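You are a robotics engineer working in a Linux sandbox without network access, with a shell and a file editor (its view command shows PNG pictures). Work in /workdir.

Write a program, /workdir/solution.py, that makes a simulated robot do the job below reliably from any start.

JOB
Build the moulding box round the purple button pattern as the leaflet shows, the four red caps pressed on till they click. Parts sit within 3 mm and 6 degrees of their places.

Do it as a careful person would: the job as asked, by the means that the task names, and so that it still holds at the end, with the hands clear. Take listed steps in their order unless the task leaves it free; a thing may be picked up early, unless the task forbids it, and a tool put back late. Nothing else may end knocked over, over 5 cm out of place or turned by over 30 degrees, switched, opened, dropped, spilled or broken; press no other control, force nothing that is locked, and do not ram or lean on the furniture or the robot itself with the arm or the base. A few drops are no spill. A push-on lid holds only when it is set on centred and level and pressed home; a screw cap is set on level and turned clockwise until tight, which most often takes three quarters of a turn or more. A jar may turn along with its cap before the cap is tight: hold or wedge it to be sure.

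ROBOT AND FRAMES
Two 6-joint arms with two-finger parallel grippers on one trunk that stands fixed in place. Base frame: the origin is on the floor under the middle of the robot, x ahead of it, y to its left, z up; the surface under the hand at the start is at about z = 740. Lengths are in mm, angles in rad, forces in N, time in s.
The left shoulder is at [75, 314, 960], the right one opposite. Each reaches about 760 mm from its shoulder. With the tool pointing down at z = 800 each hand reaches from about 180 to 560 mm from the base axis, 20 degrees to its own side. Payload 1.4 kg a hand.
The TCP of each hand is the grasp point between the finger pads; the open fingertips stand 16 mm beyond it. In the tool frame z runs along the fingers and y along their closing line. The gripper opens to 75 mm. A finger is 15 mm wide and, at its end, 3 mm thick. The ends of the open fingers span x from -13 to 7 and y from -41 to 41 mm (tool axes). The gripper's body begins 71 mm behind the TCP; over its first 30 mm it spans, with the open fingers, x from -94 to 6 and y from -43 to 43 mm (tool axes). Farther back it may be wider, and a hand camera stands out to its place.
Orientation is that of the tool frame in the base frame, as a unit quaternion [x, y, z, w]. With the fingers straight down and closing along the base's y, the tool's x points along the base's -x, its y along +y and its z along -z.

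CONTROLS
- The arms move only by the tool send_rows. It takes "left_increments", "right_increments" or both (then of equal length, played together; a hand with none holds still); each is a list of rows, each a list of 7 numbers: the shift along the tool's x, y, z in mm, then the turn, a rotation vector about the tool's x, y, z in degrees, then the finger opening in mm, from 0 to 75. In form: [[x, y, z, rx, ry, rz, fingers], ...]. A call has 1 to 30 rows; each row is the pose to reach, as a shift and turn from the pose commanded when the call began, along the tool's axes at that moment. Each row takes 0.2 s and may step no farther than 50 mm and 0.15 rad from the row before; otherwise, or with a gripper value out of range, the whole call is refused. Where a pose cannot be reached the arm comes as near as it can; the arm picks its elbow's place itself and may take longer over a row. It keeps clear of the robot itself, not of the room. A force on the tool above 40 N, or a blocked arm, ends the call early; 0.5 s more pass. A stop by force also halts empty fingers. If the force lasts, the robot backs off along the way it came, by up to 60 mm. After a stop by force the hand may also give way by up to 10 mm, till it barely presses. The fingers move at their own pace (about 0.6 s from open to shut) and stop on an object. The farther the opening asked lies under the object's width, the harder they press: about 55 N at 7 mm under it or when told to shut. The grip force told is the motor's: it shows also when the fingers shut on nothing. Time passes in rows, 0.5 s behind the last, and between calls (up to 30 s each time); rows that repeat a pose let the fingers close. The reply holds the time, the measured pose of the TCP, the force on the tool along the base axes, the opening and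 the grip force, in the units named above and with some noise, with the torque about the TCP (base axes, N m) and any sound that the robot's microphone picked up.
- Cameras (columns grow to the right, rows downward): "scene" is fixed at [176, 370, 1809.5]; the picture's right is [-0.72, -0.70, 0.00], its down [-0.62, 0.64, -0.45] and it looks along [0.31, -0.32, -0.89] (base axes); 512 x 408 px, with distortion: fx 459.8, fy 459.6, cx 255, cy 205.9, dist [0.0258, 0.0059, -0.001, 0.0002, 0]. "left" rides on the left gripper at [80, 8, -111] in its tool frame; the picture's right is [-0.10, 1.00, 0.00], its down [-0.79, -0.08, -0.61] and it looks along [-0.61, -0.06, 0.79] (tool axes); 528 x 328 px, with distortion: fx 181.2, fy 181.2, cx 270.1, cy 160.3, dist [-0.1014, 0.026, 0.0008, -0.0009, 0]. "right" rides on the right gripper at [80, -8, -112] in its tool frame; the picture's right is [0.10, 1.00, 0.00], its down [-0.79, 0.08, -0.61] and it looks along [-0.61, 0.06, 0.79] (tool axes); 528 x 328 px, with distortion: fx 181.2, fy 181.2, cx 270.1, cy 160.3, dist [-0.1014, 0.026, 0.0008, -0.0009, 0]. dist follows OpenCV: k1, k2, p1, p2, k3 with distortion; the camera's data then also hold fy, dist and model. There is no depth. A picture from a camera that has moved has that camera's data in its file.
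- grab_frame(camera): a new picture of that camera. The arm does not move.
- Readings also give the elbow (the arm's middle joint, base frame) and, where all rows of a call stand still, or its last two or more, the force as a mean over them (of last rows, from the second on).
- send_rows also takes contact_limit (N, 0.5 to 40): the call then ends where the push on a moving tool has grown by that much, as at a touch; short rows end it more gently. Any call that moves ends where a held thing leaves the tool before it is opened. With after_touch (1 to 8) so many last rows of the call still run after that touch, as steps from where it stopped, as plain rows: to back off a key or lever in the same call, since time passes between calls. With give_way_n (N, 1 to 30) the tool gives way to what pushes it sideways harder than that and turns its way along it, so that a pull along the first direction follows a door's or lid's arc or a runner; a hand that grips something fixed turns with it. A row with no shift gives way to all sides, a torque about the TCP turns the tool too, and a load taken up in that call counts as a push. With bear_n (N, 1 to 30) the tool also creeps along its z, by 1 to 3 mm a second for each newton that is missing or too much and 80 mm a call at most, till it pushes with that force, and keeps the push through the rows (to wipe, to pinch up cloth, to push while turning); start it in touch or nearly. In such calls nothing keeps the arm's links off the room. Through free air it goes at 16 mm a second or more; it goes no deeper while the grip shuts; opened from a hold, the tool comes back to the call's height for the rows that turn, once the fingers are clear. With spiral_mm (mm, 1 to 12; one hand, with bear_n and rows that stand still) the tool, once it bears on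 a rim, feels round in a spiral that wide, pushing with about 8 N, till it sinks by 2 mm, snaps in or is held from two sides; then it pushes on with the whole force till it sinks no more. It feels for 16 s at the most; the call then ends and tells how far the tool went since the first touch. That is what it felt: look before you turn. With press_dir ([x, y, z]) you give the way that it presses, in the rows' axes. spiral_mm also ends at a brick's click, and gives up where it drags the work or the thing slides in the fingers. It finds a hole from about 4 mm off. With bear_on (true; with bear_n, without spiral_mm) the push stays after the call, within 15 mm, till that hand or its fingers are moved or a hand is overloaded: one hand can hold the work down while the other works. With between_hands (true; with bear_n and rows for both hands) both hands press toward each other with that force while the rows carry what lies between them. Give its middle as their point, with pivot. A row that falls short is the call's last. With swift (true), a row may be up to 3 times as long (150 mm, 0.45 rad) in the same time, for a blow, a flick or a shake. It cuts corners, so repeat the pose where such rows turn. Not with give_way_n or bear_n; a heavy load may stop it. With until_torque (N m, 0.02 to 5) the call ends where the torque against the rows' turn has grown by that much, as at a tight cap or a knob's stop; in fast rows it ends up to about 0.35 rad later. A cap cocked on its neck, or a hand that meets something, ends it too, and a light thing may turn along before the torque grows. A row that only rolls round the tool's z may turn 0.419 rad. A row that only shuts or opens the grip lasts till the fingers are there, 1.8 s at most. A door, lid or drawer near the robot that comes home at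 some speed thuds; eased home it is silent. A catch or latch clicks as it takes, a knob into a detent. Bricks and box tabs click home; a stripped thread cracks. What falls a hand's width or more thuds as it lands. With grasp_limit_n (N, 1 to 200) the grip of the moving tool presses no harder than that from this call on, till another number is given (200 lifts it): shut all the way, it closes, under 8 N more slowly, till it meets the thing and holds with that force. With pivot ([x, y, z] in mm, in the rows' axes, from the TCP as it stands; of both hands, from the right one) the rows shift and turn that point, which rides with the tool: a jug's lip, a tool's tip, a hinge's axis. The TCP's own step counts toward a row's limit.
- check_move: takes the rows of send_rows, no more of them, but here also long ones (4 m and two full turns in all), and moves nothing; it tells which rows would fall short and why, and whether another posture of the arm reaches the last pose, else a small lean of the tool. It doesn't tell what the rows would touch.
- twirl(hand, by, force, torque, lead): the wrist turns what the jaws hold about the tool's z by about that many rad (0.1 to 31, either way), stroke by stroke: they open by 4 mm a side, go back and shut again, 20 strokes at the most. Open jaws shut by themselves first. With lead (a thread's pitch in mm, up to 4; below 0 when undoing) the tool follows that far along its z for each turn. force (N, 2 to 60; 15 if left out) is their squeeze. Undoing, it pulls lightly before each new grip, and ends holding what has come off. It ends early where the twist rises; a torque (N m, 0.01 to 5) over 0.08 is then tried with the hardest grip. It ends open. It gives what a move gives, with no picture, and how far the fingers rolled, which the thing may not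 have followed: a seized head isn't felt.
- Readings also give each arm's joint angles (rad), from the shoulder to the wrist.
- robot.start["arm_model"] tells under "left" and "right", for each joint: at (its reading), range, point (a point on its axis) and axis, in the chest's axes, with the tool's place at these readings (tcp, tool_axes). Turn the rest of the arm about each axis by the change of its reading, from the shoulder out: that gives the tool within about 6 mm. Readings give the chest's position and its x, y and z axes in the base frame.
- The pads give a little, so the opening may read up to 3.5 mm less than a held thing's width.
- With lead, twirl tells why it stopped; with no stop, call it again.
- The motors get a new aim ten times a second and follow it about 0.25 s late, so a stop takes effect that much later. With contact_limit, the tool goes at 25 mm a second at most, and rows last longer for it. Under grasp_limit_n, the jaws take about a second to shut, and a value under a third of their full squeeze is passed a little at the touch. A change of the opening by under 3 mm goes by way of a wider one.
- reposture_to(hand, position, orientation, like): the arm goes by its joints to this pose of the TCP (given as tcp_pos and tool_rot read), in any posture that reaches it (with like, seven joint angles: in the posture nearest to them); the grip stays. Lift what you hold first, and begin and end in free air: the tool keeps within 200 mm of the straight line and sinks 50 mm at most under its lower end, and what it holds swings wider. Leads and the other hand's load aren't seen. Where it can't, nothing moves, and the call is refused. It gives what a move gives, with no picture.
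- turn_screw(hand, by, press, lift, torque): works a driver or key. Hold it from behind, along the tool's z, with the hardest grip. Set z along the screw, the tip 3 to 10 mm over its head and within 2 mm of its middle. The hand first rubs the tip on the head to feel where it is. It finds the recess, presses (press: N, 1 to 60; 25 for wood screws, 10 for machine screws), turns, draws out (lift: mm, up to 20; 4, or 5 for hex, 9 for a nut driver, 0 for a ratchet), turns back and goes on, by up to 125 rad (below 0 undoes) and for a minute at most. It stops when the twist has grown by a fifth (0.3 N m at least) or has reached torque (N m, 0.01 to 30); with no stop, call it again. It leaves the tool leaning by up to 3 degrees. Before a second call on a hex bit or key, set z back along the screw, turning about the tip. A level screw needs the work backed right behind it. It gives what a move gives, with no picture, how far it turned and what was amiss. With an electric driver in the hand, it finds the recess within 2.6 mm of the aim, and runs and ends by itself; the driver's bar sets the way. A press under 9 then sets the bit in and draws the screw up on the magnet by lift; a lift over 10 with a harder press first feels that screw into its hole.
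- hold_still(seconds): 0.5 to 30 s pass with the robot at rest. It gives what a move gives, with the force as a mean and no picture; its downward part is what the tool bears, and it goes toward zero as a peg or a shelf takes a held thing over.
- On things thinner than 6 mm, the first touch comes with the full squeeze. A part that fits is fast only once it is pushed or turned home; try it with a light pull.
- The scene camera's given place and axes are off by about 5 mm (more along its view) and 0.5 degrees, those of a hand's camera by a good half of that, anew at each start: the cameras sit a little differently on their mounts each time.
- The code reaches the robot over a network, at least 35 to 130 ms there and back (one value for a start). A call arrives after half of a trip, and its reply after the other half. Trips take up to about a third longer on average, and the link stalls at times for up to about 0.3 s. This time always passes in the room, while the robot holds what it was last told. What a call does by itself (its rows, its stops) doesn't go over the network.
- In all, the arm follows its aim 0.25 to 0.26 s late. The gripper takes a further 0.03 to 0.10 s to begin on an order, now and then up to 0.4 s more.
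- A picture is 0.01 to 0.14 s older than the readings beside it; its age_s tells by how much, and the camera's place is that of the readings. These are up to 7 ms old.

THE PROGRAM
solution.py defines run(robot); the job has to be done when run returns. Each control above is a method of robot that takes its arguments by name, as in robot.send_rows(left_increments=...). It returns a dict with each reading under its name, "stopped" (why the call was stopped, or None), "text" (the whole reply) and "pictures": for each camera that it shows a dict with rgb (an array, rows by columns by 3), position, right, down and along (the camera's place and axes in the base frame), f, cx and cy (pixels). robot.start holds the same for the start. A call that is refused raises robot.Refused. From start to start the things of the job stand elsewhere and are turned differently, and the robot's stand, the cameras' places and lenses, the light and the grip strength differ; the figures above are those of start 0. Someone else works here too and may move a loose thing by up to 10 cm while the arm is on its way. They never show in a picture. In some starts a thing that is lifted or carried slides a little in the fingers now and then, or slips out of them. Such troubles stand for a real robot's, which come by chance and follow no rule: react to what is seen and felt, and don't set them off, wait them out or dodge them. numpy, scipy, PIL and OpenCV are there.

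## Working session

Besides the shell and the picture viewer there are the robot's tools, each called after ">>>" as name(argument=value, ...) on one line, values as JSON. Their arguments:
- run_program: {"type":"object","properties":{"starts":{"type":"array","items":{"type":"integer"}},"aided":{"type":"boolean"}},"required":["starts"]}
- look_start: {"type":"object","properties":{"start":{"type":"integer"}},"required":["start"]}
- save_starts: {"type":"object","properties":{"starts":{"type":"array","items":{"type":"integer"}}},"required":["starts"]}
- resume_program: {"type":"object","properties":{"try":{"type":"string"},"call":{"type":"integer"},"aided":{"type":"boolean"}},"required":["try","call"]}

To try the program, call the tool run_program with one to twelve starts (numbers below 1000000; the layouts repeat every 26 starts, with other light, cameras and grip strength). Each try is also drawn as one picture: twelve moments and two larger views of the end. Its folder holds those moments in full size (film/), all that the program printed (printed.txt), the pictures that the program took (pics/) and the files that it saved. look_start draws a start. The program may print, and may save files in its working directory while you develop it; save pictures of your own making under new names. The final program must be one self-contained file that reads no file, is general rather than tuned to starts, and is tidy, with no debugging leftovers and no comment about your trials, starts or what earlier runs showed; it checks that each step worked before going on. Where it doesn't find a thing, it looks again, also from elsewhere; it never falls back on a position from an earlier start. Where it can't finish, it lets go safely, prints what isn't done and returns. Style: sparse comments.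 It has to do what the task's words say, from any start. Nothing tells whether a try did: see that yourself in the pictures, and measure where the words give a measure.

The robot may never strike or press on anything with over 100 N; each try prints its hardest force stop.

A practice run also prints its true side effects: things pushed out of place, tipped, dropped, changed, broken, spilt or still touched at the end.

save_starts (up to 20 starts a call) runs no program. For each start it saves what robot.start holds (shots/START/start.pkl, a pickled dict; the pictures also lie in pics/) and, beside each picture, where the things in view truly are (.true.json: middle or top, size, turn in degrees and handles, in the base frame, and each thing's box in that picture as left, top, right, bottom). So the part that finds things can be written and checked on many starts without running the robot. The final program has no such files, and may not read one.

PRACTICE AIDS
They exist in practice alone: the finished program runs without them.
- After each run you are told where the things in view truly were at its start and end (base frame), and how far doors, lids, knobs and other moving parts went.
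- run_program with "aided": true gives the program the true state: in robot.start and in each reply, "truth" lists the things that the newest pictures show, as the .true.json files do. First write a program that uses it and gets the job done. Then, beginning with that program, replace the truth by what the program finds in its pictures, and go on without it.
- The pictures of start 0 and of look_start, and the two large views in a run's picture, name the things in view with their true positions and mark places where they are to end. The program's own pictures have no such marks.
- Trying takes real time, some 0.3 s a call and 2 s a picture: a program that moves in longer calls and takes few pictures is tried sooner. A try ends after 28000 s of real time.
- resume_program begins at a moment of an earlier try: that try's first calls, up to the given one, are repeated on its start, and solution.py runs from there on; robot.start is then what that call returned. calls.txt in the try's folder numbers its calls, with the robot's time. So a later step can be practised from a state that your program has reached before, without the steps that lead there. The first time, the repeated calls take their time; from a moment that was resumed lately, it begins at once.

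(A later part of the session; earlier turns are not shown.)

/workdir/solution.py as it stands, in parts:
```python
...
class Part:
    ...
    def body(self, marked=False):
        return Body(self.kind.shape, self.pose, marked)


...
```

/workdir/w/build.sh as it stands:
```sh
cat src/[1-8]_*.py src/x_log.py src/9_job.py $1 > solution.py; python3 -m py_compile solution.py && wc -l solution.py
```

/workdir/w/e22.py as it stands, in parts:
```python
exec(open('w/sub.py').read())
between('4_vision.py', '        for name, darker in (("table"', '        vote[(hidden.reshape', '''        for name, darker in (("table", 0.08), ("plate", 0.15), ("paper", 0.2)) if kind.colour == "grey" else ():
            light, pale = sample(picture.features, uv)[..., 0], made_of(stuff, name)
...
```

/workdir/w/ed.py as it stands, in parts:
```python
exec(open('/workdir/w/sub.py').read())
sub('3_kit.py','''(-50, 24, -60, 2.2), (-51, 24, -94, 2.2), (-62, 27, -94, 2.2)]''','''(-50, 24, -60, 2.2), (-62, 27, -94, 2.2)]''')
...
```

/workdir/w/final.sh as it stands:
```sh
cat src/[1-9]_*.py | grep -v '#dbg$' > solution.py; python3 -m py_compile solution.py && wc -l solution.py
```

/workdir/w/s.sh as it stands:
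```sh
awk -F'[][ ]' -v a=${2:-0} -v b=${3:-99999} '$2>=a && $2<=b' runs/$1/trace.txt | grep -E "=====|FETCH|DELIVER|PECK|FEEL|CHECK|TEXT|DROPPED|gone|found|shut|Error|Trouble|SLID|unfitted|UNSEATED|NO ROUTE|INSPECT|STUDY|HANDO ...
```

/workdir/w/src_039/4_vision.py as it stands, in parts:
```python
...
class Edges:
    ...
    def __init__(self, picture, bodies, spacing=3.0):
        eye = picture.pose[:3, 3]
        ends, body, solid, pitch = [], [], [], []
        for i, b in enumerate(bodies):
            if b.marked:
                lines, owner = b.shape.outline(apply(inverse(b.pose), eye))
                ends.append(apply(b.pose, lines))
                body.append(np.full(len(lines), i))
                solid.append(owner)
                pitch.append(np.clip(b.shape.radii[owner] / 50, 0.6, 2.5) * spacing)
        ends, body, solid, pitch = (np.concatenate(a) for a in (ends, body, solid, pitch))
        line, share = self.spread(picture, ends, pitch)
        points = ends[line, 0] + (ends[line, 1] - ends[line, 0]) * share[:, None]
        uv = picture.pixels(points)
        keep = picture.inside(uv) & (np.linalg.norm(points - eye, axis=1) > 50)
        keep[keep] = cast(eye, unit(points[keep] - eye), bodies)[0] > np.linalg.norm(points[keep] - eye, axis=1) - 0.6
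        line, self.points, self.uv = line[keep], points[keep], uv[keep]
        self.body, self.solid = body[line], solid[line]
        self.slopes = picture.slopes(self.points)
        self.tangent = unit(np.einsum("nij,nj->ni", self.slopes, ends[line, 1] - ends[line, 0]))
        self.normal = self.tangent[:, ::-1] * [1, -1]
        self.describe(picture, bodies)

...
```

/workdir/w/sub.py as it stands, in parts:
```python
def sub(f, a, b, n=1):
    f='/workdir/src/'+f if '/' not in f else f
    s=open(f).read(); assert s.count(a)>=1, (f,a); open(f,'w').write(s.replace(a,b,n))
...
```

```bash
cd /workdir && python3 - <<'E'
exec(open('w/sub.py').read())
sub('4_vision.py',"ends, body, solid, pitch = [], [], [], []","ends, body, pitch = [], [], []")
sub('4_vision.py',"                solid.append(owner)\n","")
sub('4_vision.py',"ends, body, solid, pitch = (np.concatenate(a) for a in (ends, body, solid, pitch))","ends, body, pitch = map(np.concatenate, (ends, body, pitch))")
sub('4_vision.py',"self.body, self.solid = body[line], solid[line]","self.body = body[line]")
E
sh w/final.sh; cp solution.py w/solution_043.py; md5sum solution.py
```

```text
2497 solution.py
c6cf7b539d0ba29dda6d9bc35b2abde8  solution.py
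```

>>> run_program(starts=[520,521,522,523,524,525,526,527,528])

```text
start 520: the program ran to its end; ended at 1110 s after 751 calls; force stops 0; side effects: none; picture: runs/043_start520/film.png
truly, at the start (base frame, mm): purple button pattern middle [369.0, 282.0, 758.0], turned 179.0 degrees; green locating cone middle [517.0, 275.0, 759.0], turned -149.0 degrees; notched mould wall middle [545.0, 275.0, 773.0], turned -90.0 degrees; short mould wall middle [425.0, 275.0, 773.0], turned -90.0 degrees; green locating cone middle [322.0, 135.0, 759.0], turned -106.0 degrees; notched mould wall middle [605.0, 275.0, 773.0], turned -90.0 degrees; short mould wall middle [485.0, 275.0, 773.0], turned -90.0 degrees; grey sprue bridge middle [370.0, -242.0, 759.0], turned -23.0 degrees; yellow sprue pin middle [521.0, -179.0, 784.0], turned -17.0 degrees; red post cap middle [569.0, -320.0, 756.0], turned -137.0 degrees; red post cap middle [323.0, 30.0, 756.0], turned -59.0 degrees; red post cap middle [605.0, -122.0, 756.0], turned -31.0 degrees; red post cap middle [351.0, -27.0, 756.0], turned -139.0 degrees; slotted mould base middle [515.0, 30.0, 786.0], turned -90.0 degrees; mould work board middle [580.0, 30.0, 757.0], turned -90.0 degrees
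truly, at the end (base frame, mm): purple button pattern middle [516.0, 31.0, 773.0], turned -90.0 degrees; green locating cone middle [515.0, -23.0, 779.0], turned 162.0 degrees; notched mould wall middle [567.0, 30.0, 793.0], turned -90.0 degrees; short mould wall middle [515.0, -38.0, 793.0], turned 0.0 degrees; green locating cone middle [515.0, 84.0, 779.0], turned 56.0 degrees; notched mould wall middle [463.0, 30.0, 793.0], turned -90.0 degrees; short mould wall middle [516.0, 99.0, 793.0], turned -180.0 degrees; grey sprue bridge middle [515.0, 30.0, 816.0], turned -90.0 degrees; yellow sprue pin middle [515.0, 30.0, 815.0], turned 2.0 degrees; red post cap middle [463.0, 99.0, 824.0], turned -138.0 degrees; red post cap middle [567.0, 99.0, 824.0], turned 59.0 degrees; red post cap middle [463.0, -37.0, 824.0], turned 48.0 degrees; red post cap middle [567.0, -37.0, 824.0], turned 145.0 degrees
The moulding box is built.

start 521: the program ran to its end; ended at 761 s after 578 calls; force stops 0; side effects: none; picture: runs/043_start521/film.png
truly, at the start (base frame, mm): purple button pattern middle [439.0, 219.0, 758.0], turned -3.0 degrees; green locating cone middle [487.0, -52.0, 759.0], turned -178.0 degrees; notched mould wall middle [645.0, 325.0, 773.0], turned -90.0 degrees; short mould wall middle [525.0, 325.0, 773.0], turned -90.0 degrees; green locating cone middle [460.0, -266.0, 759.0], turned 65.0 degrees; notched mould wall middle [705.0, 325.0, 773.0], turned -90.0 degrees; short mould wall middle [585.0, 325.0, 773.0], turned -90.0 degrees; grey sprue bridge middle [660.0, -293.0, 756.0], turned -115.0 degrees; yellow sprue pin middle [473.0, 115.0, 784.0], turned -47.0 degrees; red post cap middle [423.0, -137.0,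 756.0], turned -174.0 degrees; red post cap middle [554.0, -78.0, 756.0], turned 75.0 degrees; red post cap middle [614.0, -186.0, 756.0], turned -90.0 degrees; red post cap middle [511.0, -279.0, 756.0], turned 93.0 degrees; slotted mould base middle [615.0, 80.0, 786.0], turned -90.0 degrees
truly, at the end (base frame, mm): purple button pattern middle [615.0, 80.0, 773.0], turned -90.0 degrees; notched mould wall middle [667.0, 80.0, 793.0], turned -90.0 degrees; short mould wall middle [615.0, 12.0, 793.0], turned -180.0 degrees; green locating cone middle [615.0, 26.0, 779.0], turned 15.0 degrees; notched mould wall middle [563.0, 80.0, 793.0], turned -90.0 degrees; short mould wall middle [615.0, 148.0, 793.0], turned 180.0 degrees; grey sprue bridge middle [615.0, 80.0, 815.0], turned -90.0 degrees; yellow sprue pin middle [614.0, 80.0, 815.0], turned -60.0 degrees; red post cap middle [667.0, 12.0, 824.0], turned -96.0 degrees; red post cap middle [667.0, 148.0, 824.0], turned 99.0 degrees; red post cap middle [563.0, 12.0, 824.0], turned -85.0 degrees; red post cap middle [563.0, 148.0, 824.0], turned 167.0 degrees
The moulding box is built.

start 522: the program ran to its end; ended at 811 s after 605 calls; force stops 0; side effects: none; picture: runs/043_start522/film.png
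truly, at the start (base frame, mm): purple button pattern middle [334.0, -63.0, 758.0], turned 109.0 degrees; green locating cone middle [338.0, 158.0, 759.0], turned -73.0 degrees; notched mould wall middle [545.0, 275.0, 773.0], turned -90.0 degrees; short mould wall middle [425.0, 275.0, 773.0], turned -90.0 degrees; green locating cone middle [355.0, -166.0, 759.0], turned -38.0 degrees; notched mould wall middle [605.0, 275.0, 773.0], turned -90.0 degrees; short mould wall middle [485.0, 275.0, 773.0], turned -90.0 degrees; grey sprue bridge middle [574.0, -288.0, 757.0], turned 178.0 degrees; yellow sprue pin middle [392.0, -320.0, 784.0], turned 158.0 degrees; red post cap middle [486.0, -216.0, 756.0], turned -106.0 degrees; red post cap middle [330.0, -331.0, 756.0], turned 177.0 degrees; red post cap middle [380.0, -243.0, 756.0], turned -60.0 degrees; red post cap middle [465.0, -395.0, 747.0], turned 9.0 degrees; slotted mould base middle [515.0, 30.0, 786.0], turned -90.0 degrees; mould work board middle [580.0, 30.0, 757.0], turned -90.0 degrees
truly, at the end (base frame, mm): purple button pattern middle [515.0, 31.0, 773.0], turned -90.0 degrees; green locating cone middle [515.0, 84.0, 779.0], turned 50.0 degrees; notched mould wall middle [567.0, 30.0, 793.0], turned -90.0 degrees; short mould wall middle [515.0, 99.0, 793.0], turned -180.0 degrees; green locating cone middle [516.0, -23.0, 779.0], turned -117.0 degrees; notched mould wall middle [463.0, 30.0, 793.0], turned -90.0 degrees; short mould wall middle [515.0, -37.0, 793.0], turned -180.0 degrees; grey sprue bridge middle [515.0, 30.0, 815.0], turned -90.0 degrees; yellow sprue pin middle [515.0, 30.0, 815.0], turned 152.0 degrees; red post cap middle [463.0, 98.0, 824.0], turned -169.0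 degrees; red post cap middle [567.0, -37.0, 824.0], turned -141.0 degrees; red post cap middle [567.0, 99.0, 824.0], turned 2.0 degrees; red post cap middle [463.0, -38.0, 824.0], turned 176.0 degrees
The moulding box is built.

start 523: the program ran to its end; ended at 712 s after 537 calls; force stops 0; side effects: none; picture: runs/043_start523/film.png
truly, at the start (base frame, mm): purple button pattern middle [328.0, -49.0, 758.0], turned -4.0 degrees; green locating cone middle [381.0, 55.0, 759.0], turned 152.0 degrees; notched mould wall middle [545.0, 175.0, 773.0], turned -90.0 degrees; short mould wall middle [425.0, 175.0, 773.0], turned -90.0 degrees; green locating cone middle [606.0, -194.0, 759.0], turned 150.0 degrees; notched mould wall middle [605.0, 175.0, 773.0], turned -90.0 degrees; short mould wall middle [485.0, 175.0, 773.0], turned -90.0 degrees; grey sprue bridge middle [383.0, -427.0, 759.0], turned -114.0 degrees; yellow sprue pin middle [556.0, -327.0, 784.0], turned 97.0 degrees; red post cap middle [472.0, -216.0, 756.0], turned 95.0 degrees; red post cap middle [387.0, -206.0, 756.0], turned -86.0 degrees; red post cap middle [486.0, -285.0, 756.0], turned 104.0 degrees; red post cap middle [621.0, -320.0, 756.0], turned 98.0 degrees; slotted mould base middle [515.0, -70.0, 786.0], turned -90.0 degrees; mould work board middle [580.0, -70.0, 757.0], turned -90.0 degrees; mould leaflet middle [744.0, -70.0, 882.0], turned -90.0 degrees
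truly, at the end (base frame, mm): purple button pattern middle [515.0, -70.0, 773.0], turned -90.0 degrees; notched mould wall middle [567.0, -70.0, 793.0], turned -90.0 degrees; short mould wall middle [515.0, -138.0, 793.0], turned -180.0 degrees; notched mould wall middle [463.0, -70.0, 793.0], turned -90.0 degrees; short mould wall middle [515.0, -1.0, 793.0], turned 0.0 degrees; grey sprue bridge middle [515.0, -70.0, 815.0], turned -90.0 degrees; yellow sprue pin middle [516.0, -70.0, 816.0], turned 122.0 degrees; red post cap middle [567.0, -1.0, 824.0], turned -174.0 degrees; red post cap middle [463.0, -2.0, 824.0], turned -108.0 degrees; red post cap middle [567.0, -137.0, 824.0], turned 121.0 degrees; red post cap middle [463.0, -138.0, 824.0], turned 162.0 degrees
The moulding box is built.

start 524: the program ran to its end; ended at 822 s after 619 calls; force stops 0; side effects: none; picture: runs/043_start524/film.png
truly, at the start (base frame, mm): purple button pattern middle [415.0, -20.0, 758.0], turned -90.0 degrees; notched mould wall middle [595.0, 225.0, 773.0], turned -90.0 degrees; short mould wall middle [475.0, 225.0, 773.0], turned -90.0 degrees; green locating cone middle [423.0, -285.0, 759.0], turned -65.0 degrees; notched mould wall middle [655.0, 225.0, 773.0], turned -90.0 degrees; short mould wall middle [535.0, 225.0, 773.0], turned -90.0 degrees; grey sprue bridge middle [570.0, -308.0, 759.0], turned 111.0 degrees; yellow sprue pin middle [349.0, -53.0, 775.0], turned 153.0 degrees; red post cap middle [706.0, -289.0, 756.0], turned 170.0 degrees; red post cap middle [677.0, -369.0, 756.0], turned -56.0 degrees; red post cap middle [404.0, -198.0, 756.0], turned 138.0 degrees; red post cap middle [427.0, -143.0, 756.0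], turned 140.0 degrees
truly, at the end (base frame, mm): purple button pattern middle [565.0, -19.0, 773.0], turned -90.0 degrees; notched mould wall middle [616.0, -19.0, 793.0], turned -90.0 degrees; short mould wall middle [564.0, -87.0, 793.0], turned 0.0 degrees; notched mould wall middle [513.0, -19.0, 793.0], turned -90.0 degrees; short mould wall middle [565.0, 49.0, 793.0], turned 0.0 degrees; grey sprue bridge middle [565.0, -19.0, 816.0], turned 90.0 degrees; yellow sprue pin middle [564.0, -19.0, 815.0], turned -133.0 degrees; red post cap middle [513.0, -87.0, 824.0], turned 179.0 degrees; red post cap middle [513.0, 49.0, 824.0], turned -64.0 degrees; red post cap middle [617.0, 49.0, 824.0], turned 171.0 degrees; red post cap middle [617.0, -87.0, 824.0], turned 60.0 degrees
The moulding box is built.

start 525: the program ran to its end; ended at 1382 s after 1098 calls; force stops 0; side effects: none; picture: runs/043_start525/film.png
truly, at the start (base frame, mm): purple button pattern middle [412.0, 2.0, 758.0], turned -170.0 degrees; green locating cone middle [454.0, 306.0, 759.0], turned 57.0 degrees; notched mould wall middle [595.0, 225.0, 773.0], turned -90.0 degrees; short mould wall middle [475.0, 225.0, 773.0], turned -90.0 degrees; green locating cone middle [456.0, 102.0, 759.0], turned -162.0 degrees; notched mould wall middle [655.0, 225.0, 773.0], turned -90.0 degrees; short mould wall middle [535.0, 225.0, 773.0], turned -90.0 degrees; grey sprue bridge middle [629.0, -287.0, 759.0], turned 143.0 degrees; yellow sprue pin middle [662.0, -184.0, 784.0], turned 65.0 degrees; red post cap middle [557.0, -160.0, 756.0], turned -167.0 degrees; red post cap middle [498.0, -193.0, 756.0], turned 171.0 degrees; red post cap middle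 [403.0, -95.0, 756.0], turned 48.0 degrees; red post cap middle [388.0, -153.0, 756.0], turned -118.0 degrees
truly, at the end (base frame, mm): purple button pattern middle [565.0, -20.0, 773.0], turned -90.0 degrees; green locating cone middle [565.0, 33.0, 779.0], turned 74.0 degrees; notched mould wall middle [617.0, -20.0, 793.0], turned -90.0 degrees; short mould wall middle [565.0, 48.0, 793.0], turned 0.0 degrees; green locating cone middle [565.0, -74.0, 779.0], turned -51.0 degrees; notched mould wall middle [513.0, -21.0, 793.0], turned -90.0 degrees; short mould wall middle [565.0, -88.0, 793.0], turned 0.0 degrees; grey sprue bridge middle [565.0, -20.0, 815.0], turned 90.0 degrees; yellow sprue pin middle [566.0, -20.0, 815.0], turned 56.0 degrees; red post cap middle [617.0, -88.0, 824.0], turned 142.0 degrees; red post cap middle [513.0, -88.0, 824.0], turned 178.0 degrees; red post cap middle [513.0, 48.0, 824.0], turned 133.0 degrees; red post cap middle [617.0, 48.0, 824.0], turned -39.0 degrees
The moulding box is built.

start 526: the program ran to its end; ended at 817 s after 645 calls; force stops 0; side effects: none; picture: runs/043_start526/film.png
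truly, at the start (base frame, mm): purple button pattern middle [463.0, 287.0, 758.0], turned -3.0 degrees; green locating cone middle [439.0, 108.0, 759.0], turned 90.0 degrees; notched mould wall middle [645.0, 325.0, 773.0], turned -90.0 degrees; short mould wall middle [525.0, 325.0, 773.0], turned -90.0 degrees; green locating cone middle [542.0, -201.0, 759.0], turned 94.0 degrees; notched mould wall middle [705.0, 325.0, 773.0], turned -90.0 degrees; short mould wall middle [585.0, 325.0, 773.0], turned -90.0 degrees; grey sprue bridge middle [546.0, -288.0, 755.0], turned 152.0 degrees; yellow sprue pin middle [624.0, -224.0, 784.0], turned 173.0 degrees; red post cap middle [406.0, 54.0, 753.0], turned 88.0 degrees; red post cap middle [435.0, -275.0, 756.0], turned -115.0 degrees; red post cap middle [656.0, -297.0, 753.0], turned -151.0 degrees; red post cap middle [483.0, 107.0, 756.0], turned -143.0 degrees; slotted mould base middle [615.0, 80.0, 786.0], turned -90.0 degrees
truly, at the end (base frame, mm): purple button pattern middle [616.0, 81.0, 773.0], turned -90.0 degrees; green locating cone middle [615.0, 134.0, 779.0], turned 90.0 degrees; notched mould wall middle [667.0, 80.0, 793.0], turned -90.0 degrees; short mould wall middle [615.0, 13.0, 793.0], turned 0.0 degrees; green locating cone middle [616.0, 27.0, 779.0], turned 52.0 degrees; notched mould wall middle [563.0, 80.0, 793.0], turned -90.0 degrees; short mould wall middle [615.0, 149.0, 793.0], turned -180.0 degrees; grey sprue bridge middle [616.0, 81.0, 815.0], turned 90.0 degrees; yellow sprue pin middle [616.0, 81.0, 815.0], turned 147.0 degrees; red post cap middle [667.0, 13.0, 824.0], turned -167.0 degrees; red post cap middle [563.0, 12.0, 824.0], turned -175.0 degrees; red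 post cap middle [563.0, 148.0, 824.0], turned -55.0 degrees; red post cap middle [667.0, 149.0, 824.0], turned 151.0 degrees
The moulding box is built.

start 527: the program ran to its end; ended at 858 s after 644 calls; force stops 0; side effects: none; picture: runs/043_start527/film.png
truly, at the start (base frame, mm): purple button pattern middle [343.0, 101.0, 758.0], turned 135.0 degrees; green locating cone middle [385.0, -136.0, 759.0], turned 179.0 degrees; notched mould wall middle [545.0, 275.0, 773.0], turned -90.0 degrees; short mould wall middle [425.0, 275.0, 773.0], turned -90.0 degrees; green locating cone middle [305.0, 174.0, 751.0], turned 130.0 degrees; notched mould wall middle [605.0, 275.0, 773.0], turned -90.0 degrees; short mould wall middle [485.0, 275.0, 773.0], turned -90.0 degrees; grey sprue bridge middle [597.0, -339.0, 756.0], turned -122.0 degrees; yellow sprue pin middle [659.0, -253.0, 784.0], turned -160.0 degrees; red post cap middle [385.0, -214.0, 756.0], turned 165.0 degrees; red post cap middle [526.0, -122.0, 756.0], turned -142.0 degrees; red post cap middle [463.0, -349.0, 752.0], turned -161.0 degrees; red post cap middle [303.0, -104.0, 752.0], turned -44.0 degrees; slotted mould base middle [515.0, 30.0, 786.0], turned -90.0 degrees; mould work board middle [580.0, 30.0, 757.0], turned -90.0 degrees
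truly, at the end (base frame, mm): purple button pattern middle [515.0, 30.0, 773.0], turned -90.0 degrees; notched mould wall middle [567.0, 30.0, 793.0], turned -90.0 degrees; short mould wall middle [515.0, -37.0, 793.0], turned 0.0 degrees; green locating cone middle [515.0, -22.0, 779.0], turned -12.0 degrees; notched mould wall middle [463.0, 30.0, 793.0], turned 90.0 degrees; short mould wall middle [515.0, 99.0, 793.0], turned -180.0 degrees; grey sprue bridge middle [514.0, 30.0, 815.0], turned -90.0 degrees; yellow sprue pin middle [515.0, 30.0, 816.0], turned -154.0 degrees; red post cap middle [567.0, 99.0, 824.0], turned -137.0 degrees; red post cap middle [463.0, 99.0, 824.0], turned -155.0 degrees; red post cap middle [567.0, -37.0, 824.0], turned -62.0 degrees; red post cap middle [463.0, -37.0, 824.0], turned -155.0 degrees
The moulding box is built.

start 528: the program ran to its end; ended at 710 s after 536 calls; force stops 0; side effects: none; picture: runs/043_start528/film.png
truly, at the start (base frame, mm): purple button pattern middle [413.0, 187.0, 758.0], turned -105.0 degrees; green locating cone middle [406.0, 280.0, 759.0], turned -119.0 degrees; notched mould wall middle [595.0, 375.0, 773.0], turned -90.0 degrees; short mould wall middle [475.0, 375.0, 773.0], turned -90.0 degrees; notched mould wall middle [655.0, 375.0, 773.0], turned -90.0 degrees; short mould wall middle [535.0, 375.0, 773.0], turned -90.0 degrees; grey sprue bridge middle [611.0, -205.0, 756.0], turned 165.0 degrees; yellow sprue pin middle [483.0, -153.0, 784.0], turned 63.0 degrees; red post cap middle [440.0, -34.0, 756.0], turned -153.0 degrees; red post cap middle [452.0, -100.0, 756.0], turned 94.0 degrees; red post cap middle [526.0, -102.0, 756.0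], turned 149.0 degrees; red post cap middle [649.0, -16.0, 756.0], turned -99.0 degrees; slotted mould base middle [565.0, 130.0, 786.0], turned -90.0 degrees
truly, at the end (base frame, mm): purple button pattern middle [565.0, 130.0, 773.0], turned -90.0 degrees; notched mould wall middle [617.0, 130.0, 793.0], turned -90.0 degrees; short mould wall middle [566.0, 62.0, 793.0], turned -180.0 degrees; green locating cone middle [566.0, 77.0, 779.0], turned -17.0 degrees; notched mould wall middle [513.0, 130.0, 793.0], turned -90.0 degrees; short mould wall middle [565.0, 198.0, 793.0], turned -180.0 degrees; grey sprue bridge middle [566.0, 130.0, 816.0], turned 90.0 degrees; yellow sprue pin middle [565.0, 131.0, 816.0], turned 48.0 degrees; red post cap middle [617.0, 198.0, 824.0], turned -57.0 degrees; red post cap middle [618.0, 62.0, 824.0], turned 76.0 degrees; red post cap middle [513.0, 198.0, 824.0], turned 113.0 degrees; red post cap middle [514.0, 62.0, 824.0], turned -114.0 degrees
The moulding box is built.
```

```bash
cd /workdir && ls runs/043_start525 | head; sed -n '1,3p;300,304p' runs/043_start525/calls.txt | cut -c1-250; grep -ciE "thud|left the tool|snap" runs/043_start5*/calls.txt; ls runs/043_start525/pics | wc -l
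```

```text
calls.txt
film
film.png
pics
printed.txt
solution.py
1 2.7 s send_rows
2 3.5 s reposture_to
3 6.1 s send_rows
300 423.4 s send_rows
301 424.4 s send_rows
302 424.4 s grab_frame
303 425.6 s send_rows
304 425.7 s grab_frame
runs/043_start520/calls.txt:0
runs/043_start521/calls.txt:0
runs/043_start522/calls.txt:0
runs/043_start523/calls.txt:0
runs/043_start524/calls.txt:0
runs/043_start525/calls.txt:0
runs/043_start526/calls.txt:0
runs/043_start527/calls.txt:0
runs/043_start528/calls.txt:0
550
```

View /workdir/runs/043_start525/film.png

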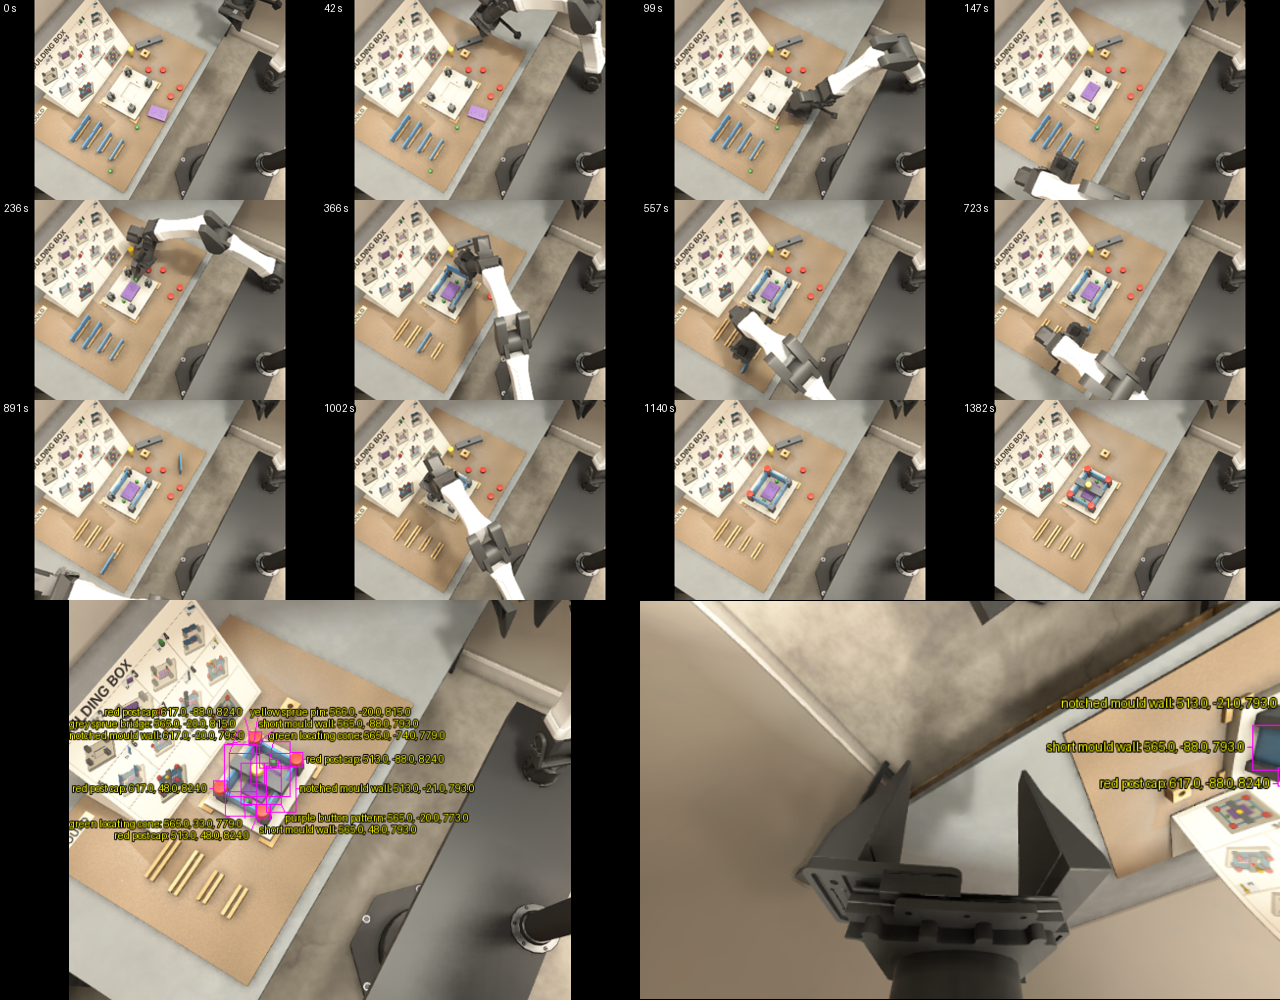

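```bash
cd /workdir && sh w/build.sh; grep -h "DELIVER True \[ *-\?0\.[0-9]* *-68" runs/04[12]_*/trace.txt runs/039_*/trace.txt -H | sed 's/runs.//; s/.trace.txt//' | cut -c1-130
```

```text
2586 solution.py
041_start262:[275 375s] DELIVER True [  0. -68.  20.] tilt 0.00 lean 36.13 depth 48.00
041_start263:[285 394s] DELIVER True [  0. -68.  28.] tilt 0.00 lean 35.92 depth 40.00
041_start264:[296 410s] DELIVER True [  0. -68.  36.] tilt 0.00 lean 47.98 depth 32.00
041_start265:[227 332s] DELIVER True [  0. -68.  36.] tilt 0.00 lean 48.04 depth 32.00
041_start268:[259 346s] DELIVER True [  0. -68.  20.] tilt 0.00 lean 35.94 depth 48.00
041_start269:[255 355s] DELIVER True [  0. -68.  36.] tilt 0.00 lean 48.16 depth 32.00
041_start270:[238 324s] DELIVER True [  0. -68.  20.] tilt 0.00 lean 18.43 depth 48.00
041_start273:[248 353s] DELIVER True [  0. -68.  28.] tilt 0.00 lean 36.18 depth 40.00
041_start274:[236 341s] DELIVER True [  0. -68.  36.] tilt 0.00 lean 42.47 depth 32.00
041_start275:[258 375s] DELIVER True [  0. -68.  20.] tilt 0.00 lean 24.27 depth 48.00
042_start260:[287 422s] DELIVER True [  0. -68.  20.] tilt 0.00 lean 35.79 depth 48.00
042_start261:[312 408s] DELIVER True [  0. -68.  36.] tilt 0.00 lean 53.93 depth 32.00
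042_start266:[261 364s] DELIVER True [  0. -68.  36.] tilt 0.00 lean 42.23 depth 32.00
042_start276:[231 322s] DELIVER True [  0. -68.  28.] tilt 0.00 lean 36.16 depth 40.00
042_start277:[245 333s] DELIVER True [  0. -68.  28.] tilt 0.00 lean 35.73 depth 40.00
042_start278:[374 530s] DELIVER True [  0. -68.  36.] tilt 0.00 lean 48.97 depth 32.00
042_start280:[224 319s] DELIVER True [  0. -68.  36.] tilt 0.00 lean 47.78 depth 32.00
042_start283:[271 376s] DELIVER True [  0. -68.  36.] tilt 0.00 lean 47.67 depth 32.00
042_start284:[245 360s] DELIVER True [  0.  -68.   36.1] tilt 2.00 lean 41.38 depth 31.98
042_start285:[245 339s] DELIVER True [  0.  -68.   36.1] tilt 2.00 lean 47.96 depth 31.99
039_start178:[323 465s] DELIVER True [  0. -68.  20.] tilt 0.00 lean 30.34 depth 48.00
039_start182:[275 401s] DELIVER True [  0. -68.  20.] tilt 0.00 lean 36.07 depth 48.00
039_start188:[223 310s] DELIVER True [  0. -68.  36.] tilt 0.00 lean 41.47 depth 32.00
039_start189:[383 519s] DELIVER True [  0. -68.  28.] tilt 0.00 lean 36.15 depth 40.00
039_start193:[242 323s] DELIVER True [  0. -68.  20.] tilt 0.00 lean 29.82 depth 48.00
039_start194:[229 317s] DELIVER True [  0. -68.  20.] tilt 0.00 lean 35.77 depth 48.00
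039_start201:[237 317s] DELIVER True [  0. -68.  20.] tilt 0.00 lean 35.86 depth 48.00
039_start203:[235 329s] DELIVER True [  0. -68.  28.] tilt 0.00 lean 36.00 depth 40.00
039_start209:[262 342s] DELIVER True [  0. -68.  36.] tilt 0.00 lean 48.09 depth 32.00
039_start226:[365 544s] DELIVER True [  0. -68.  36.] tilt 0.00 lean 48.42 depth 32.00
```

>>> run_program(starts=[525,520], aided=true)

```text
start 525: the program ran to its end; ended at 853 s after 653 calls; force stops 0; side effects: none; picture: runs/044_start525/film.png
truly, at the start (base frame, mm): purple button pattern middle [412.0, 2.0, 758.0], turned -170.0 degrees; green locating cone middle [454.0, 306.0, 759.0], turned 57.0 degrees; notched mould wall middle [595.0, 225.0, 773.0], turned -90.0 degrees; short mould wall middle [475.0, 225.0, 773.0], turned -90.0 degrees; green locating cone middle [456.0, 102.0, 759.0], turned -162.0 degrees; notched mould wall middle [655.0, 225.0, 773.0], turned -90.0 degrees; short mould wall middle [535.0, 225.0, 773.0], turned -90.0 degrees; grey sprue bridge middle [629.0, -287.0, 759.0], turned 143.0 degrees; yellow sprue pin middle [662.0, -184.0, 784.0], turned 65.0 degrees; red post cap middle [557.0, -160.0, 756.0], turned -167.0 degrees; red post cap middle [498.0, -193.0, 756.0], turned 171.0 degrees; red post cap middle [403.0, -95.0, 756.0], turned 48.0 degrees; red post cap middle [388.0, -153.0, 756.0], turned -118.0 degrees
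truly, at the end (base frame, mm): purple button pattern middle [564.0, -19.0, 773.0], turned -90.0 degrees; green locating cone middle [565.0, 34.0, 779.0], turned 78.0 degrees; notched mould wall middle [617.0, -19.0, 793.0], turned -90.0 degrees; short mould wall middle [565.0, -87.0, 793.0], turned 0.0 degrees; green locating cone middle [565.0, -72.0, 779.0], turned -93.0 degrees; notched mould wall middle [513.0, -19.0, 793.0], turned -90.0 degrees; short mould wall middle [565.0, 49.0, 793.0], turned 0.0 degrees; grey sprue bridge middle [566.0, -19.0, 815.0], turned 90.0 degrees; yellow sprue pin middle [565.0, -19.0, 815.0], turned 77.0 degrees; red post cap middle [513.0, -87.0, 824.0], turned -160.0 degrees; red post cap middle [617.0, -87.0, 824.0], turned -106.0 degrees; red post cap middle [617.0, 49.0, 824.0], turned 118.0 degrees; red post cap middle [513.0, 49.0, 824.0], turned -95.0 degrees
The moulding box is built.
cpu 61 calls 653

start 520: the program ran to its end; ended at 772 s after 572 calls; force stops 0; side effects: none; picture: runs/044_start520/film.png
truly, at the start (base frame, mm): purple button pattern middle [369.0, 282.0, 758.0], turned 179.0 degrees; green locating cone middle [517.0, 275.0, 759.0], turned -149.0 degrees; notched mould wall middle [545.0, 275.0, 773.0], turned -90.0 degrees; short mould wall middle [425.0, 275.0, 773.0], turned -90.0 degrees; green locating cone middle [322.0, 135.0, 759.0], turned -106.0 degrees; notched mould wall middle [605.0, 275.0, 773.0], turned -90.0 degrees; short mould wall middle [485.0, 275.0, 773.0], turned -90.0 degrees; grey sprue bridge middle [370.0, -242.0, 759.0], turned -23.0 degrees; yellow sprue pin middle [521.0, -179.0, 784.0], turned -17.0 degrees; red post cap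 middle [569.0, -320.0, 756.0], turned -137.0 degrees; red post cap middle [323.0, 30.0, 756.0], turned -59.0 degrees; red post cap middle [605.0, -122.0, 756.0], turned -31.0 degrees; red post cap middle [351.0, -27.0, 756.0], turned -139.0 degrees; slotted mould base middle [515.0, 30.0, 786.0], turned -90.0 degrees; mould work board middle [580.0, 30.0, 757.0], turned -90.0 degrees
truly, at the end (base frame, mm): purple button pattern middle [516.0, 31.0, 773.0], turned -90.0 degrees; green locating cone middle [515.0, -23.0, 779.0], turned 160.0 degrees; notched mould wall middle [567.0, 31.0, 793.0], turned -90.0 degrees; short mould wall middle [515.0, -37.0, 793.0], turned 0.0 degrees; green locating cone middle [515.0, 84.0, 779.0], turned 0.0 degrees; notched mould wall middle [463.0, 31.0, 793.0], turned -90.0 degrees; short mould wall middle [515.0, 99.0, 793.0], turned -180.0 degrees; grey sprue bridge middle [515.0, 32.0, 815.0], turned -90.0 degrees; yellow sprue pin middle [515.0, 31.0, 815.0], turned -75.0 degrees; red post cap middle [463.0, 98.0, 824.0], turned -131.0 degrees; red post cap middle [567.0, 99.0, 824.0], turned -116.0 degrees; red post cap middle [463.0, -38.0, 824.0], turned -44.0 degrees; red post cap middle [567.0, -37.0, 824.0], turned 131.0 degrees
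The moulding box is built.
cpu 56 calls 572
```

```bash
cd /workdir && sh w/final.sh; cat > w/m2.py <<'E'
import sys,glob,cv2,numpy as np
run,t0,t1,step=sys.argv[1],float(sys.argv[2]),float(sys.argv[3]),int(sys.argv[4])
calls=[l.split() for l in open(f'/workdir/runs/{run}/calls.txt')]
g=[(int(c[0]),float(c[1])) for c in calls if c[3]=='grab_frame']
P=sorted(glob.glob(f'/workdir/runs/{run}/pics/*.png')+glob.glob(f'/workdir/runs/{run}/pics/*.jpg'))
print(len(g),len(P),[p.split('/')[-1] for p in P[:6]])
P=P[len(P)-len(g):]
ims=[]
for (n,t),p in zip(g,P):
    if t0<=t<=t1:
        im=cv2.imread(p)[:328,120:420].copy(); cv2.putText(im,f'{n} {t:.0f}s {p.split("_")[-1][0]}',(2,14),0,0.5,(0,255,255),2); ims.append(im)
ims=ims[::step][:15]
while len(ims)%5: ims.append(0*ims[0])
cv2.imwrite('/workdir/w/a.png',np.vstack([np.hstack(ims[i:i+5]) for i in range(0,len(ims),5)]))
E
python3 w/m2.py 043_start525 335 440 1; sh w/s.sh 044_start525 225 400 | cut -c1-120
```

```text
2497 solution.py
272 275 ['000_left.png', '000_right.png', '000_scene.png', '006_scene.png', '010_left.png', '014_left.png']
[228 317s] PECK 0 0 0.90 read [-0.05 -0.68  0.73]
[231 321s] FEEL [ 3.18 -2.2  -1.32 -0.87 -0.18  1.43] read [ 2.72 -3.14 -0.23]
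[239 327s] PECK 0 0 -0.90 read [ 0.73 -0.71 -0.44]
[242 331s] FEEL [ 0.42 -0.39 -8.62  0.51  0.44 -0.35] read [ 0.71 -0.53 -7.34]
[245 334s] FEEL [ 0.69 -0.88 -3.85 -0.43 -0.18 -0.24] read [ 1.28 -0.57 -2.61]
[249 339s] CHECK notched wall 0.99 0.99 218 [ 0.76 -0.29  0.52] [ 0.74 -0.16 -0.29 -0.04  0.51 -0.11] [2.1  1.98 1.99]
[249 339s] ===== notched wall
[250 339s] found pin [  94.88 -162.78   52.01] 0.00
[250 339s] FETCH notched wall left 1.55 [ 89.8  244.94  22.23] lean 31.50 opening 64.50 rise 20
[262 354s] shut 0.98 45.70 46.50
[265 356s] DELIVER True [-52.   0.  36.] tilt 0.00 lean 30.26 depth 32.00
[275 368s] PECK 0 0 0 read [-0.36  0.01 -5.68]
[277 369s] FEEL [-0.12 -0.3  -5.81  0.39  0.75  0.1 ] read [ 0.04 -0.21 -5.44]
[280 372s] FEEL [-0.18 -0.5  -4.11 -0.01  0.31  0.01] read [ 0.17 -0.11 -3.71]
[284 376s] CHECK notched wall 0.99 0.98 193 [ 0.39 -0.19  0.72] [ 0.34 -0.18 -0.19  0.16  0.7   0.04] [2.09 1.96 1.96]
[284 376s] ===== short wall
[284 376s] FETCH short wall left 1.10 [-89.82 244.91  23.97] lean 47.97 opening 24.00 rise 27.05
[294 393s] shut 0.79 4.90 6.00
[297 395s] DELIVER True [ -0.  -68.   36.1] tilt 2.00 lean 47.88 depth 32.03
[310 415s] PECK 0 0 0 read [-0.98  0.49 -7.24]
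[312 416s] FEEL [-0.67  0.24 -7.98  0.99  0.4   0.02] read [-0.72 -0.02 -6.99]
[315 420s] FEEL [ 0.36 -0.71  7.48 -0.34 -0.21  0.26] read [-0.03 -0.89  7.94]
[318 423s] FEEL [ 0.3  -0.72  5.42 -0.14 -0.2   0.24] read [ 0.18 -0.87  6.05]
[321 426s] FEEL [ 0.37 -0.7   2.52  0.07 -0.22  0.22] read [ 0.33 -0.55  3.3 ]
[326 433s] CHECK short wall 1.00 1.00 35 [0.05 0.02 0.25] [ 0.02  0.04  0.02  0.18 -0.02 -0.16] [2.12 2.   1.43]
[326 433s] ===== short wall
[326 433s] FETCH short wall left 0.35 [-29.62 244.99  23.68] lean 30.03 opening 24.00 rise 26.88
[336 449s] shut 0.87 5.00 6.00
[339 451s] DELIVER True [ 0. 68. 20.] tilt 0.00 lean 30.00 depth 48.00
[358 475s] PECK 0 0 0 read [0.25 0.15 0.44]
[361 478s] FEEL [ 2.15  1.32  0.45  1.11 -0.03  0.97] read [2.75 1.45 0.83]
[379 496s] PECK 0 0.80 0 read [-0.94 -0.71 -4.77]
[382 499s] FEEL [ -0.11  -1.29 -13.38  -0.05   1.    -0.36] read [ -0.09  -2.12 -12.4 ]
[385 503s] FEEL [0.09 0.32 0.17 0.92 0.31 0.07] read [ 0.49 -0.02  1.45]
[389 507s] CHECK short wall 0.98 0.81 58 [ 0.3  -0.    1.25] [-0.02 -0.3  -0.   -1.02 -0.63  0.36] [1.91 1.83 1.77]
[389 507s] ===== cap
[389 507s] FETCH cap left 0.40 [-161.85  -74.86    6.99] lean 41.97 opening 46 rise 23.90
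[400 526s] shut 0.80 26.90 28
```

View /workdir/w/a.png

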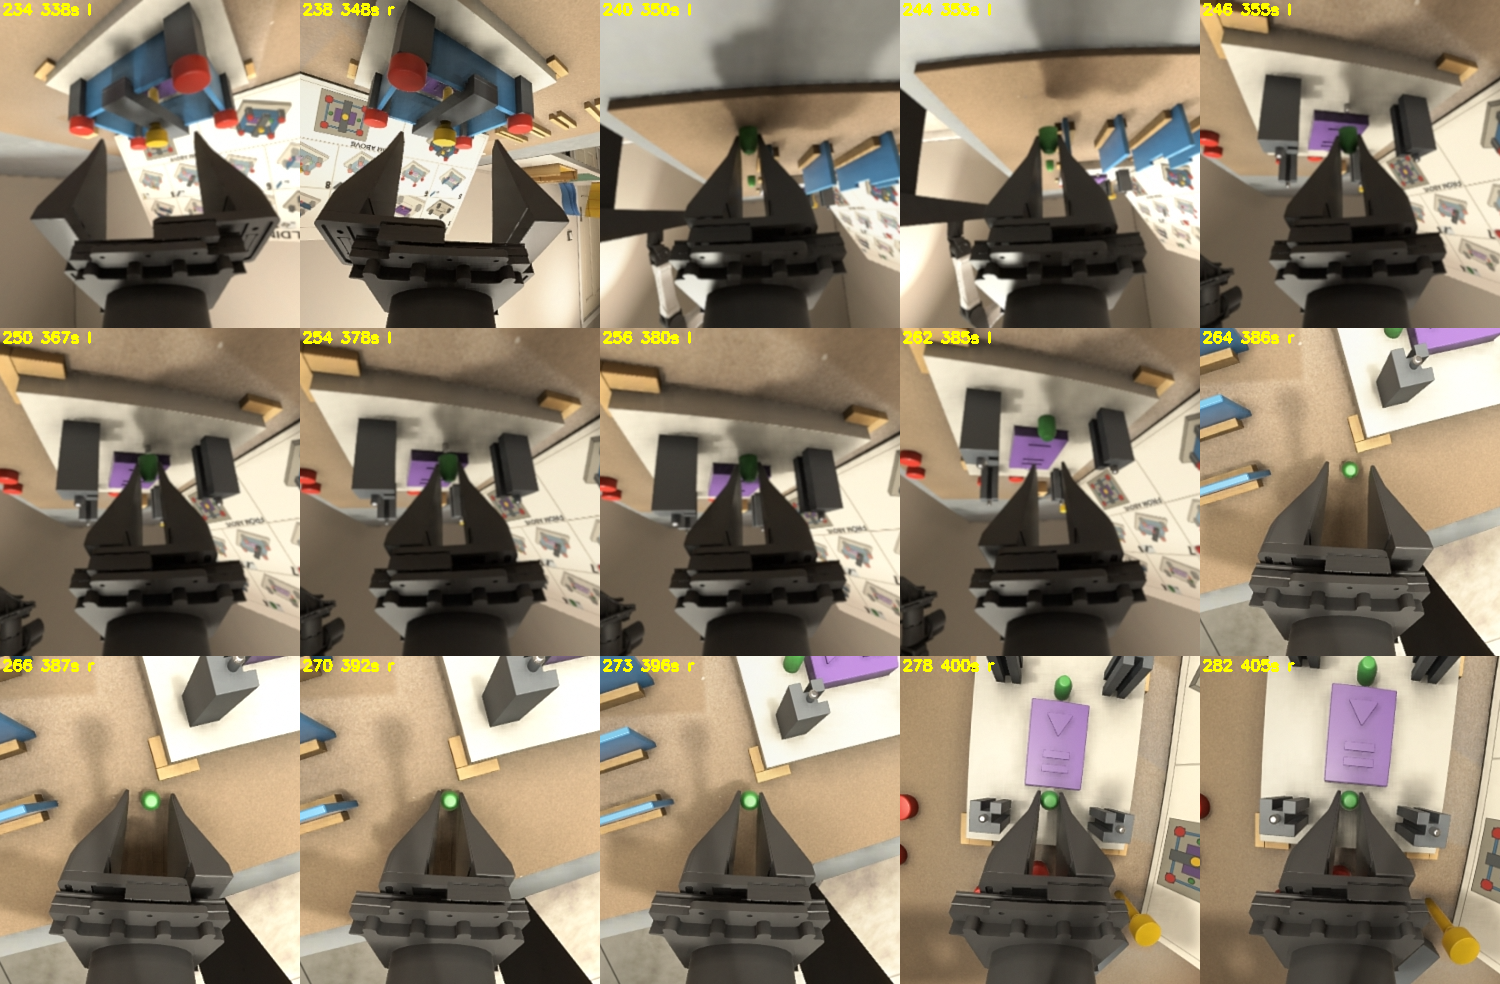

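```bash
cd /workdir && sed -i "s/^P=P\[len(P)-len(g):\]/P=sorted(P,key=lambda p:int(p.split('\/')[-1].split('_')[0]))[3:]/; s/^print.*//; s/cv2.imread(p)\[:328,120:420\].copy()/cv2.imread(p)[:240,150:390][::-1,::-1].copy()/" w/m2.py && python3 w/m2.py 043_start525 345 470 1
```

```text
(no output)
```

View /workdir/w/a.png

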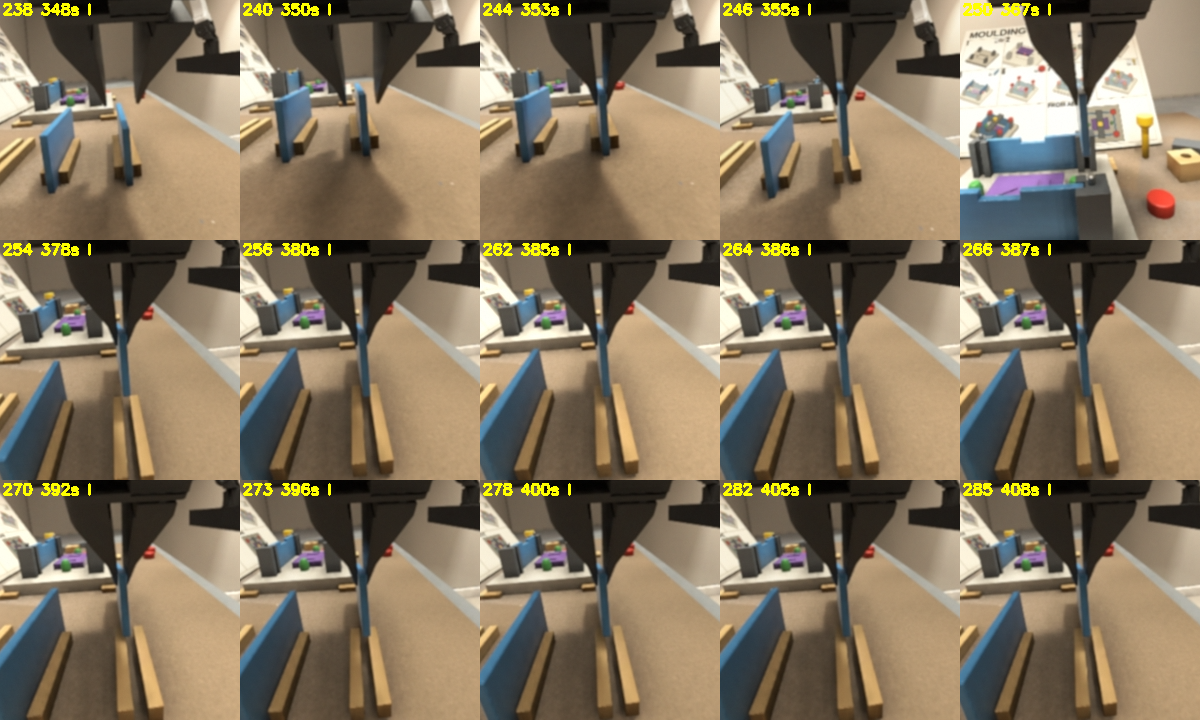

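```bash
cd /workdir && python3 - <<'E'
import cv2,numpy as np
rows=[]
for run,ns in (('043_start525',(244,246,250,254,256)),('040_start186',(421,423,427,429,468))):
    ims=[]
    for n in ns:
        im=cv2.imread(f'runs/{run}/pics/{n:03d}_left.png')[60:190,235:305][::-1,::-1]
        im=cv2.resize(im,None,fx=4,fy=4,interpolation=cv2.INTER_CUBIC); cv2.putText(im,str(n),(2,14),0,0.5,(0,255,255),2); ims.append(im)
    rows.append(np.hstack(ims))
cv2.imwrite('w/a.png',np.vstack(rows))
E
grep -n "def refutes" -A22 src/4_vision.py; sed -n 1,54p src/x_log.py | grep -n "truth" 
```

```text
289:    def refutes(self, other):
290-        """Whether the picture clearly bears out this fit and not the other, where their outlines differ."""
291-        (uv, supported), (other_uv, other_supported) = self.outline, other.outline
292-        far = np.linalg.norm(uv[:, None] - other_uv, axis=2) > 2.2
293-        mine, others = supported[far.all(1)], other_supported[far.all(0)]
294-        note('  refutes', len(mine), mine.mean() if len(mine) else 0., len(others), others.mean() if len(others) else 0.)  #dbg
295-        return min(len(mine), len(others)) >= 10 and mine.mean() > max(others.mean() + 0.35, 0.6)
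296-
297-    def advance(self, step):
298-        self.nudge = np.r_[self.nudge[:3] + step[:3], rotvec(rotation(step[3:]) @ rotation(self.nudge[3:]))]
299-
300-    def edges(self, picture, moving, still, spacing):
301-        return Edges(picture, [body.moved(self.motion) for body in moving] + still, spacing)
302-
303-    def rows(self, view, reach):
304-        edges = self.edges(*view, 3 if len(view[1]) > 1 else 2)
305-        if not len(edges.uv):
306-            return np.zeros((0, 6)), np.zeros(0), np.zeros(0, bool)
307-        design = np.einsum("ni,nij->nj", edges.normal, edges.motion(self.about + self.nudge[:3]))
308-        return design, *edges.find(view[0], reach)
309-
310-
311-def relief_evidence(picture, pose):
9:        self.file = open('trace.txt', 'w'); self.t = 0; self.truth = robot.start.get('truth'); self.kept = {}
16:            if name == 'grab_frame': self.truth = r.get('truth')
17:            extra = [l for l in r['text'].split('\n') if not l.startswith(('left_', 'right_', 'left joints', 'right joints', 'time_s', 'chest', 'truth', 'stops so far')) and name != 'grab_frame'][ WARN:0@0.006] global loadsave.cpp:275 findDecoder imread_('runs/043_start525/pics/244_left.png'): can't open/read file: check file path/integrity
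Traceback (most recent call last):
  File "<stdin>", line 6, in <module>
TypeError: 'NoneType' object is not subscriptable
```

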